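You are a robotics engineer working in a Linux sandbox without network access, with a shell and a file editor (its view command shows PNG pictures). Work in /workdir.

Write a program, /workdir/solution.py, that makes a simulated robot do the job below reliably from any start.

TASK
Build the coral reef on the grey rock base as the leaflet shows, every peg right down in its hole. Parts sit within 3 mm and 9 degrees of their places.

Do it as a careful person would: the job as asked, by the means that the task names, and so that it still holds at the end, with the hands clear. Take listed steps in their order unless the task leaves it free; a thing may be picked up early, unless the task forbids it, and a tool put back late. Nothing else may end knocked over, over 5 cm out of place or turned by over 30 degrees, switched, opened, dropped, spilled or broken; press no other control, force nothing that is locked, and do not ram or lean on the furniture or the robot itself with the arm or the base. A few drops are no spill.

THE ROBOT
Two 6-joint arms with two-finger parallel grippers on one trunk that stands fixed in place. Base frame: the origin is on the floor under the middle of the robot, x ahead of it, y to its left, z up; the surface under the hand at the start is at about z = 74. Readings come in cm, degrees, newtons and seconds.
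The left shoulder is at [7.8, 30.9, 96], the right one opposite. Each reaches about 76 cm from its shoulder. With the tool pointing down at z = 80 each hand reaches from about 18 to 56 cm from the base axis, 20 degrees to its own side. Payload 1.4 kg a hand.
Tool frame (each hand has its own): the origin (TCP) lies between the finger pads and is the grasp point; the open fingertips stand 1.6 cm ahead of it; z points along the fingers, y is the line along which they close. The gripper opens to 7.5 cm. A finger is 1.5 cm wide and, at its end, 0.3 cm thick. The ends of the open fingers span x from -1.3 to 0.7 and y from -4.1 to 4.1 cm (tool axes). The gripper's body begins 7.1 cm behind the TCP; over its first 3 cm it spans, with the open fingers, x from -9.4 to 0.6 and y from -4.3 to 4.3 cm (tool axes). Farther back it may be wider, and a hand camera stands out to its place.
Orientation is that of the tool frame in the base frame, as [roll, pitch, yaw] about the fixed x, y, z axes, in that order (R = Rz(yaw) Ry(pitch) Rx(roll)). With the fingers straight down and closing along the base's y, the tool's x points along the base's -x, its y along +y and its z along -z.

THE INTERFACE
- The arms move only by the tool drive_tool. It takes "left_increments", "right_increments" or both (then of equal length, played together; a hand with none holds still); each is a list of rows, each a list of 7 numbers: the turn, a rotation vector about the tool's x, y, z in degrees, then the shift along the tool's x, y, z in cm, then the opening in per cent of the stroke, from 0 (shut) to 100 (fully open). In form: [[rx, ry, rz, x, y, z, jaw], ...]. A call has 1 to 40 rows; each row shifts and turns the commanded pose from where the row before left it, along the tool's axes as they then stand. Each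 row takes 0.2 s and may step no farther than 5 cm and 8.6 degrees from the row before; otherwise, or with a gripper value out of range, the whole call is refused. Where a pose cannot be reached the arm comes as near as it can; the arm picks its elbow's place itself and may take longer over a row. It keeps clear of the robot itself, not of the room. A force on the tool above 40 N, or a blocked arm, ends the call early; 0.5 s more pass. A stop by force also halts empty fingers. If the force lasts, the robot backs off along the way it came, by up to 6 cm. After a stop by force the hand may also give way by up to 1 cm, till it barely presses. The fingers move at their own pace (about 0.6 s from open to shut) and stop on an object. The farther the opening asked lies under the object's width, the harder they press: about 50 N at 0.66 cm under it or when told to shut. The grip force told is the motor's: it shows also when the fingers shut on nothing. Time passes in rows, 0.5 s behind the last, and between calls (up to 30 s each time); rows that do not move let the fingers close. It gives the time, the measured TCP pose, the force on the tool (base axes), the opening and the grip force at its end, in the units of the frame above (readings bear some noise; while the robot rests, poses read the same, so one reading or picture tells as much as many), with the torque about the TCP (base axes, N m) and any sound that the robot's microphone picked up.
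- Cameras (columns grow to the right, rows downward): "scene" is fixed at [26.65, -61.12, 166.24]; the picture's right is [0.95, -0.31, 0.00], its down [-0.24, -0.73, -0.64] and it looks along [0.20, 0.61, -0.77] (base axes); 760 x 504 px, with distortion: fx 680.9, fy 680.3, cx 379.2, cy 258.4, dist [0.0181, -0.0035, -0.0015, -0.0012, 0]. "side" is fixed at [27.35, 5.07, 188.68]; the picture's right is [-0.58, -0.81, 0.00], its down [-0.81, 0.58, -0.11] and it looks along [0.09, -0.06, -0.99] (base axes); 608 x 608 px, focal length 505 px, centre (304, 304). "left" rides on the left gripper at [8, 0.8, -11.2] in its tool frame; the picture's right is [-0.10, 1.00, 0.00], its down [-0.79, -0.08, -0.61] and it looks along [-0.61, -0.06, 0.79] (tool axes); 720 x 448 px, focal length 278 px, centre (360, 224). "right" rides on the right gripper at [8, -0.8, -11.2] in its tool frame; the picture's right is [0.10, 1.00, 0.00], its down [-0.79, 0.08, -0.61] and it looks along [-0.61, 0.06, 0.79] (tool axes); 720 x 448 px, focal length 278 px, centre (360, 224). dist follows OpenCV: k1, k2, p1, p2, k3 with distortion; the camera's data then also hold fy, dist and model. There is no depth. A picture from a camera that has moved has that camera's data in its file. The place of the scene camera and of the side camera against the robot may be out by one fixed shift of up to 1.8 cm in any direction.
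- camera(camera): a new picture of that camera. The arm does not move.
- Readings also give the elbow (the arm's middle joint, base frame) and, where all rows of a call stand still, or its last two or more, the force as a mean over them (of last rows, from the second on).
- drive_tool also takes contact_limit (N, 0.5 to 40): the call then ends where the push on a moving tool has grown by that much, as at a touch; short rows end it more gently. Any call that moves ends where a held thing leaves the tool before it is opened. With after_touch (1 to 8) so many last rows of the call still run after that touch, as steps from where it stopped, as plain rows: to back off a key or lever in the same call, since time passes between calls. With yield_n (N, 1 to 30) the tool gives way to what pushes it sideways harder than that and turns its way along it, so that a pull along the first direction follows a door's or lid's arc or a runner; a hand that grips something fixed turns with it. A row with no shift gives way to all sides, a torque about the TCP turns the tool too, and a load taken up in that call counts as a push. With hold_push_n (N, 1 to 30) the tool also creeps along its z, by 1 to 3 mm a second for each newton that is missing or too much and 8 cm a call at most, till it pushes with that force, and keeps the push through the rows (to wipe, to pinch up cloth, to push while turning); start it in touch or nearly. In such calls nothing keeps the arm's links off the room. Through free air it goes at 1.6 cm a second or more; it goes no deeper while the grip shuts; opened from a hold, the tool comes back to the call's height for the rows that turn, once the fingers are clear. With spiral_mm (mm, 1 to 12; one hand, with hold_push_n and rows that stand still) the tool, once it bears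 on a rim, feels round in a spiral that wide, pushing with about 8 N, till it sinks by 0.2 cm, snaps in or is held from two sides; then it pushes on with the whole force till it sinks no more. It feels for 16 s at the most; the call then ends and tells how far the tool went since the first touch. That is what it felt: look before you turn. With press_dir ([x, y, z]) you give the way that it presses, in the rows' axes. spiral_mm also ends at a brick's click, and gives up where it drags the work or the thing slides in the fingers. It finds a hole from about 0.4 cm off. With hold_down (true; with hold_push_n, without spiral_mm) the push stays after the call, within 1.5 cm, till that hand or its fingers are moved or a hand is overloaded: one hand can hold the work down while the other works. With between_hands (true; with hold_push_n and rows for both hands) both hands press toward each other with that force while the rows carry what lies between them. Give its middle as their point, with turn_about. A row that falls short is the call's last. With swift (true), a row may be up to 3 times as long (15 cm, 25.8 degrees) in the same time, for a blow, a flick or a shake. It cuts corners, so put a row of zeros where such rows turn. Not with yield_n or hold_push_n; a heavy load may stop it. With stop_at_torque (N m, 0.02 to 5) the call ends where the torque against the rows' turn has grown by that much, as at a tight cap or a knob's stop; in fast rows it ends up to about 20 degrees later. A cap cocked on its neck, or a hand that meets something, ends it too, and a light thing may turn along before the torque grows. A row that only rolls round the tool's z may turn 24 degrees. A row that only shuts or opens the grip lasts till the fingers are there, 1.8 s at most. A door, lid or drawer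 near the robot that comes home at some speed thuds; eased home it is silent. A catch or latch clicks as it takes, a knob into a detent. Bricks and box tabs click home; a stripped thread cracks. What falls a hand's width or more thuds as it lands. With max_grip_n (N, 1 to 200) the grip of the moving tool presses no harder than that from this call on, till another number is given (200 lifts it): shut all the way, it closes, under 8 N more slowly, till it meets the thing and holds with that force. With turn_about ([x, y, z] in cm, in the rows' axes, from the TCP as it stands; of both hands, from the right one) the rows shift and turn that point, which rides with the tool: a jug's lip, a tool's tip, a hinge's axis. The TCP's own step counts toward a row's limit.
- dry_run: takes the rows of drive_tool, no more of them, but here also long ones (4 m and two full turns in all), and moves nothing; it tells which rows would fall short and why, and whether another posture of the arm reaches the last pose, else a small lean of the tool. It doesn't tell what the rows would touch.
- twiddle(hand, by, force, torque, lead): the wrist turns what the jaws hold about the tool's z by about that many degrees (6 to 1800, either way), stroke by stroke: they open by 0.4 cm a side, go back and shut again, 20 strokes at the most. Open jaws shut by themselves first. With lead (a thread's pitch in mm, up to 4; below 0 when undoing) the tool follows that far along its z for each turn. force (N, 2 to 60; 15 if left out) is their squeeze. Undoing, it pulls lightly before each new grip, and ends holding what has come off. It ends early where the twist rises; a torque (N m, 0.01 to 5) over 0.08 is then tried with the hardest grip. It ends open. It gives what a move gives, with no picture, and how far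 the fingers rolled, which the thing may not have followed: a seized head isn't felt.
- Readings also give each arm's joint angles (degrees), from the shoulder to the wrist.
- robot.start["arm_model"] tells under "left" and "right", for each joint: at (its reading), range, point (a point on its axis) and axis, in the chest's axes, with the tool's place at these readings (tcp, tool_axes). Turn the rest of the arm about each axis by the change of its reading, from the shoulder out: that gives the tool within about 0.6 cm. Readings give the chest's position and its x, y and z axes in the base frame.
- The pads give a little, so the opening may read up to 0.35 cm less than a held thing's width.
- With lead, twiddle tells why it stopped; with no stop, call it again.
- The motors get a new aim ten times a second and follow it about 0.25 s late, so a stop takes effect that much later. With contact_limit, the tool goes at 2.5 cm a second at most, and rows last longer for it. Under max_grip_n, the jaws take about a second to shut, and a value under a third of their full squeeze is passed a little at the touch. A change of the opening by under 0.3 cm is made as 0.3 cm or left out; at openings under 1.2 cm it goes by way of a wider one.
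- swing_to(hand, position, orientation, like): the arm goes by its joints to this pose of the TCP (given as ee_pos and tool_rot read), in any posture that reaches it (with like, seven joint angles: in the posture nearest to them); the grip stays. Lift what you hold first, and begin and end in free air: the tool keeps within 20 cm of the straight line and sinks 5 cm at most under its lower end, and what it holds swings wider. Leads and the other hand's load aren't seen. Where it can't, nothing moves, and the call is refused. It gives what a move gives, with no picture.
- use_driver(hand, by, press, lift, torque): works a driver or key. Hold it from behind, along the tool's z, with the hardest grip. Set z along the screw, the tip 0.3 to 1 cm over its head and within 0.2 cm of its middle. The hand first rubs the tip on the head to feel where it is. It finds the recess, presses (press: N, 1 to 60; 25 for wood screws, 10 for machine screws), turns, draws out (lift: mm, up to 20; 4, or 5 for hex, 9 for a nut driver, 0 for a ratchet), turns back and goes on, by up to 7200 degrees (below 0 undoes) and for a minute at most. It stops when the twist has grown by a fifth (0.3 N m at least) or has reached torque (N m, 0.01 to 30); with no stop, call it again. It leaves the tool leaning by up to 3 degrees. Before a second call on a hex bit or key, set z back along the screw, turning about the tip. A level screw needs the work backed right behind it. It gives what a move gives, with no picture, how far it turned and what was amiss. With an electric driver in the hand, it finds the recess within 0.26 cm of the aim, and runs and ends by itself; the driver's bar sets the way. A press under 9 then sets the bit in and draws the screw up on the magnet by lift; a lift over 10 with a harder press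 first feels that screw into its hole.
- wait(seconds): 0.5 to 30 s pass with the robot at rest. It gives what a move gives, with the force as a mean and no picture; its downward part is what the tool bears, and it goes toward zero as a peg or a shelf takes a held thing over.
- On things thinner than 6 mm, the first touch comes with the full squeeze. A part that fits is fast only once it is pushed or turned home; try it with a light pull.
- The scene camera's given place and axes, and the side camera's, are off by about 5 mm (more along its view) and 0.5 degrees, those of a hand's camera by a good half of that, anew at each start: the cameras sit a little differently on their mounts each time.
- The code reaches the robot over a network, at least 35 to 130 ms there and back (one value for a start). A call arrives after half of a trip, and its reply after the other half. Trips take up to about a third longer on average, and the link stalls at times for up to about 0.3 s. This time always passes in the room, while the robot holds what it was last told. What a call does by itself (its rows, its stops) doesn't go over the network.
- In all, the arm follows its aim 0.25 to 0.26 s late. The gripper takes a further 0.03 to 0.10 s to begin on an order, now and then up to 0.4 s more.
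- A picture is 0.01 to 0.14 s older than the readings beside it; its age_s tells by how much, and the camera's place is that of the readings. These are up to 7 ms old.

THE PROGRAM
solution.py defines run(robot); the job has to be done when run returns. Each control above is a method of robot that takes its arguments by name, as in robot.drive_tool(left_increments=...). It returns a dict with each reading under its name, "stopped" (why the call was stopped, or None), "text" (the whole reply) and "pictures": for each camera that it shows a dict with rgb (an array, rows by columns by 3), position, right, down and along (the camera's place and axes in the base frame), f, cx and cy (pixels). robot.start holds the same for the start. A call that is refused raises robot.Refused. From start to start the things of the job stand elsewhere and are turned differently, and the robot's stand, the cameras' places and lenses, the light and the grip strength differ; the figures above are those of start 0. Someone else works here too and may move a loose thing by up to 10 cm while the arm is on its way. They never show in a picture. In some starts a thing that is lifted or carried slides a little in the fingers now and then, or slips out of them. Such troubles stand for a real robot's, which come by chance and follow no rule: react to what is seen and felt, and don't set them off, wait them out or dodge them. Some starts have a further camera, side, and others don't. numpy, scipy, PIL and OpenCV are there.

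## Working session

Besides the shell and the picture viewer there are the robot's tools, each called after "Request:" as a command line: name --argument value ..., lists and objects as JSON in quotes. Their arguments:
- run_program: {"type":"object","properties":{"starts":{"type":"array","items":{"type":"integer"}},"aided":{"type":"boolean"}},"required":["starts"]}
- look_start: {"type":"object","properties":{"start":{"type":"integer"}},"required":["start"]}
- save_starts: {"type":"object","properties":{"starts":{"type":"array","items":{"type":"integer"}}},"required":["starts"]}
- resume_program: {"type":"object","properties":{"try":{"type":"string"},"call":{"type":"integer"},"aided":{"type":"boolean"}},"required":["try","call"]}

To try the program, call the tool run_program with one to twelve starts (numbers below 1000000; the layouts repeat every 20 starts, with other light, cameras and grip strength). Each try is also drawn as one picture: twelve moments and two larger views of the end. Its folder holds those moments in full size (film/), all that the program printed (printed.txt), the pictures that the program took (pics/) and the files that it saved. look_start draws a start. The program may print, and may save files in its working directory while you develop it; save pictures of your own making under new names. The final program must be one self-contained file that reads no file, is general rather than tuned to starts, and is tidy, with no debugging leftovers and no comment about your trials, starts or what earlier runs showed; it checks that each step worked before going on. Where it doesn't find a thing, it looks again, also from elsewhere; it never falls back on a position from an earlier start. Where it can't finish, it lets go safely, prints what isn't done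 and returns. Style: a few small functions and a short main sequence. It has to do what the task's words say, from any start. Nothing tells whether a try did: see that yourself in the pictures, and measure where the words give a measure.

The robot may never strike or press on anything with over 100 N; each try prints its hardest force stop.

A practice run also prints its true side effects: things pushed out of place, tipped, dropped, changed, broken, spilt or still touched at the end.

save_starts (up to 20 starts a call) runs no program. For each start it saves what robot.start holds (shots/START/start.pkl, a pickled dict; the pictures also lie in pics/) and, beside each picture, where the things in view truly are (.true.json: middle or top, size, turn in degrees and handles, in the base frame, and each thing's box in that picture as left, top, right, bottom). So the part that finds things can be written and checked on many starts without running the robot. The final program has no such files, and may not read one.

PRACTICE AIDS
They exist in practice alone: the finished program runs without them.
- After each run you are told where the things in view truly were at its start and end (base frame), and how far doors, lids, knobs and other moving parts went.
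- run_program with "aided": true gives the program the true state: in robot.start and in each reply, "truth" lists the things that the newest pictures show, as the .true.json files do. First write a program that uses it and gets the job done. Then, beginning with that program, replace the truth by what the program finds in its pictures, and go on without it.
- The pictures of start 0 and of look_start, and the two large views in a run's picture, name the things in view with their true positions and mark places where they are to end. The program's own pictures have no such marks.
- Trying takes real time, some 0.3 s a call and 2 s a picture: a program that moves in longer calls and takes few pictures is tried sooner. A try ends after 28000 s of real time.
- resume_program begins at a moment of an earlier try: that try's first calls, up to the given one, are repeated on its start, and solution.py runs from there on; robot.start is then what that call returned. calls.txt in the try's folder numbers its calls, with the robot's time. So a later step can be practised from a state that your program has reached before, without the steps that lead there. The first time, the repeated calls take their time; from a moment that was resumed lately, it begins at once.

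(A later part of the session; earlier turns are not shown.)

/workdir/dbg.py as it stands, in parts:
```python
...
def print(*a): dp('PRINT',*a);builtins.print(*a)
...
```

Request:
run_program --starts '[106,107,108,109,110,111,112,113,114,115,116,117]'

```text
start 106: the program ran to its end; ended at 968 s after 781 calls; force stops 0; side effects: none; picture: runs/031_start106/film.png
truly, at the start (base frame, cm): rock base middle [49.5, 12.9, 76.6], turned -90.0 degrees; cup coral middle [53.4, 40.3, 77.6], turned -60.0 degrees; tube sponge middle [53.4, 47.3, 79.0], turned -105.0 degrees; tube sponge middle [52.9, -21.7, 79.0], turned -90.0 degrees; staghorn coral middle [44.9, 40.3, 79.1], turned -65.0 degrees; staghorn coral middle [53.0, -14.7, 79.1], turned -75.0 degrees; sea fan middle [44.5, -14.7, 79.1], turned -80.0 degrees; brain coral middle [44.8, 33.3, 77.9], turned -90.0 degrees; sea urchin middle [44.9, 47.3, 77.7], turned -110.0 degrees; sea anemone middle [44.5, -7.7, 77.8], turned -115.0 degrees; plate coral middle [44.5, -21.7, 78.0], turned -70.0 degrees; rock pillar middle [53.3, 33.3, 78.1], turned -75.0 degrees; rock pillar middle [53.0, -7.7, 78.1], turned -120.0 degrees; rock ledge middle [63.7, 12.7, 77.1], turned -90.0 degrees
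truly, at the end (base frame, cm): rock base middle [49.5, 12.9, 76.6], turned -90.0 degrees; cup coral middle [52.7, 12.8, 79.0], turned -90.0 degrees; tube sponge middle [52.0, 24.5, 80.4], turned -91.0 degrees; tube sponge middle [51.8, 1.0, 80.4], turned -93.0 degrees; staghorn coral middle [52.8, 18.8, 86.9], turned -90.0 degrees; staghorn coral middle [52.7, 6.8, 86.9], turned -89.0 degrees; sea fan middle [52.8, 12.8, 86.9], turned -91.0 degrees; brain coral middle [45.8, 22.1, 79.3], turned -90.0 degrees; sea urchin middle [45.0, 15.9, 79.1], turned -89.0 degrees; sea anemone middle [45.0, 9.7, 79.2], turned -90.0 degrees; plate coral middle [45.7, 3.5, 79.4], turned -90.0 degrees; rock pillar middle [52.8, 18.3, 79.5], turned -91.0 degrees; rock pillar middle [52.7, 7.3, 79.5], turned -91.0 degrees; rock ledge middle [52.8, 12.8, 82.7], turned -90.0 degrees; reef ware board middle [56.2, 12.8, 75.3], turned -90.0 degrees
The reef is built.

start 107: the program ran to its end; ended at 980 s after 811 calls; force stops 0; side effects: none; picture: runs/031_start107/film.png
truly, at the start (base frame, cm): rock base middle [49.1, 12.1, 76.6], turned -91.0 degrees; cup coral middle [53.2, 39.4, 77.6], turned -61.0 degrees; tube sponge middle [53.4, 46.4, 79.0], turned -106.0 degrees; tube sponge middle [52.3, -22.6, 79.0], turned -91.0 degrees; staghorn coral middle [44.7, 39.6, 79.1], turned -66.0 degrees; staghorn coral middle [52.4, -15.6, 79.1], turned -76.0 degrees; sea fan middle [43.9, -15.4, 79.1], turned -81.0 degrees; brain coral middle [44.6, 32.6, 77.9], turned -91.0 degrees; sea urchin middle [44.9, 46.6, 77.7], turned -111.0 degrees; sea anemone middle [44.0, -8.4, 77.8], turned -116.0 degrees; plate coral middle [43.8, -22.4, 78.0], turned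 -71.0 degrees; rock pillar middle [53.1, 32.4, 78.1], turned -76.0 degrees; rock pillar middle [52.5, -8.6, 78.1], turned -121.0 degrees; rock ledge middle [63.3, 11.8, 77.1], turned -91.0 degrees; reef ware board middle [55.8, 11.9, 75.3], turned -91.0 degrees
truly, at the end (base frame, cm): rock base middle [49.2, 12.1, 76.6], turned -91.0 degrees; cup coral middle [52.3, 12.0, 79.0], turned -91.0 degrees; tube sponge middle [51.8, 23.8, 80.4], turned -91.0 degrees; tube sponge middle [51.4, 0.2, 80.4], turned -93.0 degrees; staghorn coral middle [52.5, 18.0, 86.9], turned -90.0 degrees; staghorn coral middle [52.4, 6.0, 86.9], turned -91.0 degrees; sea fan middle [52.4, 12.0, 86.9], turned -91.0 degrees; brain coral middle [45.5, 21.4, 79.3], turned -91.0 degrees; sea urchin middle [44.7, 15.2, 79.1], turned -90.0 degrees; sea anemone middle [44.7, 9.0, 79.2], turned -91.0 degrees; plate coral middle [45.3, 2.8, 79.4], turned -92.0 degrees; rock pillar middle [52.5, 17.4, 79.5], turned -91.0 degrees; rock pillar middle [52.3, 6.4, 79.5], turned -91.0 degrees; rock ledge middle [52.4, 12.0, 82.7], turned -91.0 degrees; reef ware board middle [55.8, 11.9, 75.3], turned -91.0 degrees
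The reef is built.

start 108: the program ran to its end; ended at 943 s after 791 calls; force stops 0; side effects: none; picture: runs/031_start108/film.png
truly, at the start (base frame, cm): rock base middle [49.8, 14.2, 76.6], turned -89.0 degrees; cup coral middle [53.0, 41.7, 77.6], turned -59.0 degrees; tube sponge middle [52.8, 48.7, 79.0], turned -104.0 degrees; tube sponge middle [54.2, -20.3, 79.0], turned -89.0 degrees; staghorn coral middle [44.5, 41.5, 79.1], turned -64.0 degrees; staghorn coral middle [54.1, -13.3, 79.1], turned -74.0 degrees; sea fan middle [45.6, -13.5, 79.1], turned -79.0 degrees; brain coral middle [44.6, 34.5, 77.9], turned -89.0 degrees; sea urchin middle [44.3, 48.5, 77.7], turned -109.0 degrees; sea anemone middle [45.4, -6.5, 77.8], turned -114.0 degrees; plate coral middle [45.8, -20.5, 78.0], turned -69.0 degrees; rock pillar middle [53.1, 34.7, 78.1], turned -74.0 degrees; rock pillar middle [53.9, -6.3, 78.1], turned -119.0 degrees; rock ledge middle [64.0, 14.4, 77.1], turned -89.0 degrees; reef ware board middle [56.5, 14.3, 75.3], turned -89.0 degrees
truly, at the end (base frame, cm): rock base middle [49.9, 14.2, 76.6], turned -89.0 degrees; cup coral middle [53.1, 14.2, 79.0], turned -88.0 degrees; tube sponge middle [52.0, 25.9, 80.4], turned -89.0 degrees; tube sponge middle [52.5, 2.4, 80.4], turned -90.0 degrees; staghorn coral middle [53.0, 20.2, 86.9], turned -88.0 degrees; staghorn coral middle [53.3, 8.2, 86.9], turned -90.0 degrees; sea fan middle [53.1, 14.1, 86.9], turned -88.0 degrees; brain coral middle [45.9, 23.3, 79.3], turned -89.0 degrees; sea urchin middle [45.3, 17.1, 79.1], turned -89.0 degrees; sea anemone middle [45.5, 10.9, 79.2], turned -88.0 degrees; plate coral middle [46.3, 4.7, 79.4],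 turned -89.0 degrees; rock pillar middle [53.0, 19.7, 79.5], turned -89.0 degrees; rock pillar middle [53.2, 8.7, 79.5], turned -89.0 degrees; rock ledge middle [53.1, 14.2, 82.7], turned -88.0 degrees; reef ware board middle [56.5, 14.3, 75.3], turned -89.0 degrees
The reef is built.

start 109: the program ran to its end; ended at 983 s after 784 calls; force stops 0; side effects: none; picture: runs/031_start109/film.png
truly, at the start (base frame, cm): rock base middle [49.7, 12.0, 76.6], turned -91.0 degrees; cup coral middle [53.9, 39.4, 77.6], turned -61.0 degrees; tube sponge middle [54.1, 46.4, 79.0], turned -106.0 degrees; tube sponge middle [52.7, -22.6, 79.0], turned -91.0 degrees; staghorn coral middle [45.4, 39.6, 79.1], turned -66.0 degrees; staghorn coral middle [52.8, -15.6, 79.1], turned -76.0 degrees; sea fan middle [44.3, -15.4, 79.1], turned -81.0 degrees; brain coral middle [45.3, 32.6, 77.9], turned -91.0 degrees; sea urchin middle [45.6, 46.6, 77.7], turned -111.0 degrees; sea anemone middle [44.5, -8.4, 77.8], turned -116.0 degrees; plate coral middle [44.2, -22.4, 78.0], turned -71.0 degrees; rock pillar middle [53.8, 32.4, 78.1], turned -76.0 degrees; rock pillar middle [53.0, -8.6, 78.1], turned -121.0 degrees; rock ledge middle [63.9, 11.7, 77.1], turned -91.0 degrees; reef ware board middle [56.4, 11.8, 75.3], turned -91.0 degrees
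truly, at the end (base frame, cm): rock base middle [49.7, 12.0, 76.6], turned -91.0 degrees; cup coral middle [52.9, 11.9, 79.0], turned -91.0 degrees; tube sponge middle [52.4, 23.7, 80.4], turned -91.0 degrees; tube sponge middle [51.9, 0.1, 80.4], turned -93.0 degrees; staghorn coral middle [53.1, 17.9, 86.9], turned -90.0 degrees; staghorn coral middle [52.9, 5.9, 86.9], turned -91.0 degrees; sea fan middle [53.0, 11.9, 86.9], turned -91.0 degrees; brain coral middle [46.1, 21.3, 79.3], turned -91.0 degrees; sea urchin middle [45.3, 15.1, 79.1], turned -90.0 degrees; sea anemone middle [45.1, 9.0, 79.2], turned -90.0 degrees; plate coral middle [45.8, 2.7, 79.4], turned -91.0 degrees; rock pillar middle [53.1, 17.4, 79.5], turned -91.0 degrees; rock pillar middle [52.8, 6.4, 79.5], turned -91.0 degrees; rock ledge middle [53.0, 11.9, 82.7], turned -91.0 degrees; reef ware board middle [56.4, 11.8, 75.3], turned -91.0 degrees
The reef is built.

start 110: the program ran to its end; ended at 999 s after 783 calls; force stops 0; side effects: none; picture: runs/031_start110/film.png
truly, at the start (base frame, cm): rock base middle [49.1, 12.1, 76.6], turned -90.0 degrees; cup coral middle [52.7, 39.6, 77.6], turned -60.0 degrees; tube sponge middle [52.7, 46.6, 79.0], turned -105.0 degrees; tube sponge middle [53.0, -22.4, 79.0], turned -90.0 degrees; staghorn coral middle [44.2, 39.6, 79.1], turned -65.0 degrees; staghorn coral middle [53.0, -15.4, 79.1], turned -75.0 degrees; sea fan middle [44.5, -15.4, 79.1], turned -80.0 degrees; brain coral middle [44.2, 32.6, 77.9], turned -90.0 degrees; sea urchin middle [44.2, 46.6, 77.7], turned -110.0 degrees; sea anemone middle [44.4, -8.4, 77.8], turned -115.0 degrees; plate coral middle [44.5, -22.5, 78.0], turned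 -70.0 degrees; rock pillar middle [52.7, 32.6, 78.1], turned -75.0 degrees; rock pillar middle [52.9, -8.4, 78.1], turned -120.0 degrees; rock ledge middle [63.3, 12.1, 77.1], turned -90.0 degrees
truly, at the end (base frame, cm): rock base middle [49.2, 12.1, 76.6], turned -90.0 degrees; cup coral middle [52.4, 12.1, 79.0], turned -89.0 degrees; tube sponge middle [51.5, 23.8, 80.4], turned -90.0 degrees; tube sponge middle [51.6, 0.3, 80.4], turned -92.0 degrees; staghorn coral middle [52.4, 18.0, 86.9], turned -90.0 degrees; staghorn coral middle [52.4, 6.0, 86.9], turned -90.0 degrees; sea fan middle [52.4, 12.0, 86.9], turned -91.0 degrees; brain coral middle [45.4, 21.3, 79.3], turned -90.0 degrees; sea urchin middle [44.7, 15.2, 79.1], turned -90.0 degrees; sea anemone middle [44.7, 9.0, 79.2], turned -89.0 degrees; plate coral middle [45.4, 2.8, 79.4], turned -90.0 degrees; rock pillar middle [52.4, 17.6, 79.5], turned -90.0 degrees; rock pillar middle [52.4, 6.6, 79.5], turned -90.0 degrees; rock ledge middle [52.4, 12.0, 82.7], turned -90.0 degrees; reef ware board middle [55.8, 12.1, 75.3], turned -90.0 degrees
The reef is built.

start 111: the program ran to its end; ended at 1013 s after 791 calls; force stops 0; side effects: none; picture: runs/031_start111/film.png
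truly, at the start (base frame, cm): rock base middle [49.4, 11.7, 76.6], turned -89.0 degrees; cup coral middle [52.6, 39.3, 77.6], turned -59.0 degrees; tube sponge middle [52.5, 46.3, 79.0], turned -104.0 degrees; tube sponge middle [53.7, -22.7, 79.0], turned -89.0 degrees; staghorn coral middle [44.1, 39.1, 79.1], turned -64.0 degrees; staghorn coral middle [53.6, -15.7, 79.1], turned -74.0 degrees; sea fan middle [45.1, -15.9, 79.1], turned -79.0 degrees; brain coral middle [44.2, 32.1, 77.9], turned -89.0 degrees; sea urchin middle [44.0, 46.1, 77.7], turned -109.0 degrees; sea anemone middle [45.0, -8.9, 77.8], turned -114.0 degrees; plate coral middle [45.2, -22.9, 78.0], turned -69.0 degrees; rock pillar middle [52.7, 32.3, 78.1], turned -74.0 degrees; rock pillar middle [53.4, -8.7, 78.1], turned -119.0 degrees; rock ledge middle [63.6, 11.9, 77.1], turned -89.0 degrees
truly, at the end (base frame, cm): rock base middle [49.4, 11.8, 76.6], turned -89.0 degrees; cup coral middle [52.6, 11.8, 79.0], turned -87.0 degrees; tube sponge middle [51.6, 23.5, 80.4], turned -89.0 degrees; tube sponge middle [52.1, 0.0, 80.4], turned -91.0 degrees; staghorn coral middle [52.6, 17.8, 86.9], turned -89.0 degrees; staghorn coral middle [52.8, 5.8, 86.9], turned -90.0 degrees; sea fan middle [52.7, 11.8, 86.9], turned -90.0 degrees; brain coral middle [45.5, 20.9, 79.3], turned -90.0 degrees; sea urchin middle [44.9, 14.7, 79.1], turned -90.0 degrees; sea anemone middle [45.0, 8.5, 79.2], turned -90.0 degrees; plate coral middle [45.8, 2.3, 79.4], turned -90.0 degrees; rock pillar middle [52.6, 17.3, 79.5], turned -89.0 degrees; rock pillar middle [52.8, 6.3, 79.5], turned -89.0 degrees; rock ledge middle [52.7, 11.8, 82.7], turned -89.0 degrees; reef ware board middle [56.1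, 11.8, 75.3], turned -89.0 degrees
The reef is built.

start 112: the program ran to its end; ended at 970 s after 799 calls; force stops 0; side effects: none; picture: runs/031_start112/film.png
truly, at the start (base frame, cm): rock base middle [50.8, 13.0, 76.6], turned -90.0 degrees; cup coral middle [54.5, 40.5, 77.6], turned -60.0 degrees; tube sponge middle [54.5, 47.5, 79.0], turned -105.0 degrees; tube sponge middle [54.5, -21.5, 79.0], turned -90.0 degrees; staghorn coral middle [46.0, 40.5, 79.1], turned -65.0 degrees; staghorn coral middle [54.5, -14.5, 79.1], turned -75.0 degrees; sea fan middle [46.0, -14.5, 79.1], turned -80.0 degrees; brain coral middle [46.0, 33.5, 77.9], turned -90.0 degrees; sea urchin middle [46.0, 47.5, 77.7], turned -110.0 degrees; sea anemone middle [46.0, -7.5, 77.8], turned -115.0 degrees; plate coral middle [46.0, -21.5, 78.0], turned -70.0 degrees; rock pillar middle [54.5, 33.5, 78.1], turned -75.0 degrees; rock pillar middle [54.5, -7.5, 78.1], turned -120.0 degrees; rock ledge middle [65.0, 13.0, 77.1], turned -90.0 degrees
truly, at the end (base frame, cm): rock base middle [50.8, 13.1, 76.6], turned -90.0 degrees; cup coral middle [54.1, 13.0, 79.0], turned -89.0 degrees; tube sponge middle [53.2, 24.8, 80.4], turned -90.0 degrees; tube sponge middle [53.3, 1.2, 80.4], turned -91.0 degrees; staghorn coral middle [54.1, 19.0, 86.9], turned -90.0 degrees; staghorn coral middle [54.1, 7.0, 86.9], turned -90.0 degrees; sea fan middle [54.1, 12.9, 86.9], turned -90.0 degrees; brain coral middle [47.1, 22.3, 79.3], turned -90.0 degrees; sea urchin middle [46.3, 16.1, 79.1], turned -90.0 degrees; sea anemone middle [46.3, 9.9, 79.2], turned -92.0 degrees; plate coral middle [47.0, 3.7, 79.4], turned -90.0 degrees; rock pillar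 middle [54.1, 18.5, 79.5], turned -89.0 degrees; rock pillar middle [54.1, 7.5, 79.5], turned -90.0 degrees; rock ledge middle [54.1, 12.9, 82.7], turned -90.0 degrees; reef ware board middle [57.5, 13.0, 75.3], turned -90.0 degrees
The reef is built.

start 113: the program ran to its end; ended at 965 s after 783 calls; force stops 0; side effects: none; picture: runs/031_start113/film.png
truly, at the start (base frame, cm): rock base middle [50.8, 13.0, 76.6], turned -90.0 degrees; cup coral middle [54.5, 40.5, 77.6], turned -60.0 degrees; tube sponge middle [54.5, 47.5, 79.0], turned -105.0 degrees; tube sponge middle [54.5, -21.5, 79.0], turned -90.0 degrees; staghorn coral middle [46.0, 40.5, 79.1], turned -65.0 degrees; staghorn coral middle [54.5, -14.5, 79.1], turned -75.0 degrees; sea fan middle [46.0, -14.5, 79.1], turned -80.0 degrees; brain coral middle [46.0, 33.5, 77.9], turned -90.0 degrees; sea urchin middle [46.0, 47.5, 77.7], turned -110.0 degrees; sea anemone middle [46.0, -7.5, 77.8], turned -115.0 degrees; plate coral middle [46.0, -21.5, 78.0], turned -70.0 degrees; rock pillar middle [54.5, 33.5, 78.1], turned -75.0 degrees; rock pillar middle [54.5, -7.5, 78.1], turned -120.0 degrees; rock ledge middle [65.0, 13.0, 77.1], turned -90.0 degrees
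truly, at the end (base frame, cm): rock base middle [50.8, 13.1, 76.6], turned -90.0 degrees; cup coral middle [54.0, 13.0, 79.0], turned -90.0 degrees; tube sponge middle [53.2, 24.8, 80.4], turned -91.0 degrees; tube sponge middle [53.3, 1.2, 80.4], turned -91.0 degrees; staghorn coral middle [54.1, 19.0, 86.9], turned -91.0 degrees; staghorn coral middle [54.1, 7.0, 86.9], turned -90.0 degrees; sea fan middle [54.1, 13.0, 86.9], turned -89.0 degrees; brain coral middle [47.1, 22.3, 79.3], turned -90.0 degrees; sea urchin middle [46.4, 16.1, 79.1], turned -90.0 degrees; sea anemone middle [46.3, 9.9, 79.2], turned -90.0 degrees; plate coral middle [47.1, 3.7, 79.4], turned -90.0 degrees; rock pillar middle [54.1, 18.5, 79.5], turned -90.0 degrees; rock pillar middle [54.1, 7.5, 79.5], turned -90.0 degrees; rock ledge middle [54.1, 13.0, 82.7], turned -90.0 degrees; reef ware board middle [57.5, 13.0, 75.3], turned -90.0 degrees
The reef is built.

start 114: the program ran to its end; ended at 999 s after 841 calls; force stops 0; side effects: none; picture: runs/031_start114/film.png
truly, at the start (base frame, cm): rock base middle [48.9, 12.6, 76.6], turned -90.0 degrees; cup coral middle [52.4, 40.0, 77.6], turned -60.0 degrees; tube sponge middle [52.3, 47.0, 79.0], turned -105.0 degrees; tube sponge middle [52.9, -21.9, 79.0], turned -90.0 degrees; staghorn coral middle [43.9, 40.0, 79.1], turned -65.0 degrees; staghorn coral middle [52.8, -15.0, 79.1], turned -75.0 degrees; sea fan middle [44.3, -15.0, 79.1], turned -80.0 degrees; brain coral middle [43.9, 33.0, 77.9], turned -90.0 degrees; sea urchin middle [43.8, 47.0, 77.7], turned -110.0 degrees; sea anemone middle [44.3, -8.0, 77.8], turned -115.0 degrees; plate coral middle [44.4, -22.0, 78.0], turned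 -70.0 degrees; rock pillar middle [52.4, 33.0, 78.1], turned -75.0 degrees; rock pillar middle [52.8, -7.9, 78.1], turned -120.0 degrees; rock ledge middle [63.1, 12.6, 77.1], turned -90.0 degrees
truly, at the end (base frame, cm): rock base middle [48.9, 12.6, 76.6], turned -90.0 degrees; cup coral middle [52.2, 12.5, 79.0], turned -90.0 degrees; tube sponge middle [51.2, 24.3, 80.4], turned -88.0 degrees; tube sponge middle [51.4, 0.8, 80.4], turned -93.0 degrees; staghorn coral middle [52.1, 18.5, 86.9], turned -89.0 degrees; staghorn coral middle [52.3, 6.6, 86.9], turned -91.0 degrees; sea fan middle [52.2, 12.6, 86.9], turned -89.0 degrees; brain coral middle [45.1, 21.8, 79.3], turned -89.0 degrees; sea urchin middle [44.4, 15.6, 79.1], turned -89.0 degrees; sea anemone middle [44.5, 9.4, 79.2], turned -90.0 degrees; plate coral middle [45.3, 3.2, 79.4], turned -90.0 degrees; rock pillar middle [52.1, 18.0, 79.5], turned -89.0 degrees; rock pillar middle [52.2, 7.0, 79.5], turned -90.0 degrees; rock ledge middle [52.2, 12.6, 82.7], turned -89.0 degrees; reef ware board middle [55.6, 12.6, 75.3], turned -90.0 degrees
The reef is built.

start 115: the program ran to its end; ended at 983 s after 810 calls; force stops 0; side effects: none; picture: runs/031_start115/film.png
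truly, at the start (base frame, cm): rock base middle [50.5, 12.0, 76.6], turned -90.0 degrees; cup coral middle [54.3, 39.4, 77.6], turned -60.0 degrees; tube sponge middle [54.3, 46.4, 79.0], turned -105.0 degrees; tube sponge middle [54.1, -22.6, 79.0], turned -90.0 degrees; staghorn coral middle [45.8, 39.5, 79.1], turned -65.0 degrees; staghorn coral middle [54.1, -15.6, 79.1], turned -75.0 degrees; sea fan middle [45.6, -15.5, 79.1], turned -80.0 degrees; brain coral middle [45.7, 32.5, 77.9], turned -90.0 degrees; sea urchin middle [45.8, 46.5, 77.7], turned -110.0 degrees; sea anemone middle [45.6, -8.5, 77.8], turned -115.0 degrees; plate coral middle [45.6, -22.6, 78.0], turned -70.0 degrees; rock pillar middle [54.2, 32.4, 78.1], turned -75.0 degrees; rock pillar middle [54.1, -8.6, 78.1], turned -120.0 degrees; rock ledge middle [64.7, 11.9, 77.1], turned -90.0 degrees
truly, at the end (base frame, cm): rock base middle [50.5, 12.0, 76.6], turned -90.0 degrees; cup coral middle [53.7, 11.9, 79.0], turned -90.0 degrees; tube sponge middle [52.9, 23.7, 80.4], turned -91.0 degrees; tube sponge middle [52.9, 0.1, 80.4], turned -92.0 degrees; staghorn coral middle [53.7, 18.0, 86.9], turned -90.0 degrees; staghorn coral middle [53.7, 6.0, 86.9], turned -90.0 degrees; sea fan middle [53.8, 12.0, 86.9], turned -90.0 degrees; brain coral middle [46.7, 21.2, 79.3], turned -90.0 degrees; sea urchin middle [46.0, 15.1, 79.1], turned -90.0 degrees; sea anemone middle [46.0, 8.9, 79.2], turned -88.0 degrees; plate coral middle [46.7, 2.6, 79.4], turned -89.0 degrees; rock pillar middle [53.8, 17.4, 79.5], turned -90.0 degrees; rock pillar middle [53.7, 6.4, 79.5], turned -91.0 degrees; rock ledge middle [53.8, 12.0, 82.7], turned -90.0 degrees; reef ware board middle [57.2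, 11.9, 75.3], turned -90.0 degrees
The reef is built.

start 116: the program ran to its end; ended at 981 s after 793 calls; force stops 0; side effects: none; picture: runs/031_start116/film.png
truly, at the start (base frame, cm): rock base middle [50.3, 12.2, 76.6], turned -90.0 degrees; cup coral middle [53.9, 39.6, 77.6], turned -60.0 degrees; tube sponge middle [53.9, 46.6, 79.0], turned -105.0 degrees; tube sponge middle [54.1, -22.4, 79.0], turned -90.0 degrees; staghorn coral middle [45.4, 39.6, 79.1], turned -65.0 degrees; staghorn coral middle [54.1, -15.4, 79.1], turned -75.0 degrees; sea fan middle [45.6, -15.4, 79.1], turned -80.0 degrees; brain coral middle [45.4, 32.6, 77.9], turned -90.0 degrees; sea urchin middle [45.4, 46.6, 77.7], turned -110.0 degrees; sea anemone middle [45.6, -8.4, 77.8], turned -115.0 degrees; plate coral middle [45.7, -22.4, 78.0], turned -70.0 degrees; rock pillar middle [53.9, 32.6, 78.1], turned -75.0 degrees; rock pillar middle [54.1, -8.4, 78.1], turned -120.0 degrees; rock ledge middle [64.5, 12.2, 77.1], turned -90.0 degrees
truly, at the end (base frame, cm): rock base middle [50.3, 12.2, 76.6], turned -90.0 degrees; cup coral middle [53.5, 12.2, 79.0], turned -90.0 degrees; tube sponge middle [52.7, 23.9, 80.4], turned -91.0 degrees; tube sponge middle [52.8, 0.4, 80.4], turned -91.0 degrees; staghorn coral middle [53.5, 18.1, 86.9], turned -89.0 degrees; staghorn coral middle [53.6, 6.1, 86.9], turned -90.0 degrees; sea fan middle [53.6, 12.1, 86.9], turned -92.0 degrees; brain coral middle [46.5, 21.4, 79.3], turned -90.0 degrees; sea urchin middle [45.8, 15.2, 79.1], turned -89.0 degrees; sea anemone middle [45.9, 9.0, 79.2], turned -90.0 degrees; plate coral middle [46.6, 2.8, 79.4], turned -91.0 degrees; rock pillar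 middle [53.6, 17.6, 79.5], turned -90.0 degrees; rock pillar middle [53.6, 6.6, 79.5], turned -90.0 degrees; rock ledge middle [53.6, 12.1, 82.7], turned -90.0 degrees; reef ware board middle [57.0, 12.1, 75.3], turned -90.0 degrees
The reef is built.

start 117: the program ran to its end; ended at 1056 s after 836 calls; force stops 0; side effects: none; picture: runs/031_start117/film.png
truly, at the start (base frame, cm): rock base middle [50.8, 13.0, 76.6], turned -90.0 degrees; cup coral middle [54.5, 40.5, 77.6], turned -60.0 degrees; tube sponge middle [54.5, 47.5, 79.0], turned -105.0 degrees; tube sponge middle [54.5, -21.5, 79.0], turned -90.0 degrees; staghorn coral middle [46.0, 40.5, 79.1], turned -65.0 degrees; staghorn coral middle [54.5, -14.5, 79.1], turned -75.0 degrees; sea fan middle [46.0, -14.5, 79.1], turned -80.0 degrees; brain coral middle [46.0, 33.5, 77.9], turned -90.0 degrees; sea urchin middle [46.0, 47.5, 77.7], turned -110.0 degrees; sea anemone middle [46.0, -7.5, 77.8], turned -115.0 degrees; plate coral middle [46.0, -21.5, 78.0], turned -70.0 degrees; rock pillar middle [54.5, 33.5, 78.1], turned -75.0 degrees; rock pillar middle [54.5, -7.5, 78.1], turned -120.0 degrees; rock ledge middle [65.0, 13.0, 77.1], turned -90.0 degrees
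truly, at the end (base frame, cm): rock base middle [50.8, 13.1, 76.6], turned -90.0 degrees; cup coral middle [54.0, 13.0, 79.0], turned -90.0 degrees; tube sponge middle [53.2, 24.8, 80.4], turned -90.0 degrees; tube sponge middle [53.3, 1.2, 80.4], turned -91.0 degrees; staghorn coral middle [54.1, 19.0, 86.9], turned -89.0 degrees; staghorn coral middle [54.1, 7.0, 86.9], turned -90.0 degrees; sea fan middle [54.1, 13.0, 86.9], turned -89.0 degrees; brain coral middle [47.1, 22.3, 79.3], turned -90.0 degrees; sea urchin middle [46.4, 16.1, 79.1], turned -90.0 degrees; sea anemone middle [46.4, 9.9, 79.2], turned -89.0 degrees; plate coral middle [47.1, 3.7, 79.4], turned -90.0 degrees; rock pillar middle [54.0, 18.5, 79.5], turned -90.0 degrees; rock pillar middle [54.1, 7.5, 79.5], turned -90.0 degrees; rock ledge middle [54.1, 13.0, 82.7], turned -90.0 degrees; reef ware board middle [57.5, 13.0, 75.3], turned -90.0 degrees
Setback with the rock ledge: stopped in row 3 (left hand): the held thing left the tool; the commanded pose is now the measured one.
The reef is built.
```

```bash
cd /workdir && md5sum solution.py && wc -l solution.py && python3 -c "import ast;ast.parse(open('solution.py').read());print('parses')"
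```

```text
3ee17490c1b00061ca9e7645b142ba8e  solution.py
1009 solution.py
parses
```

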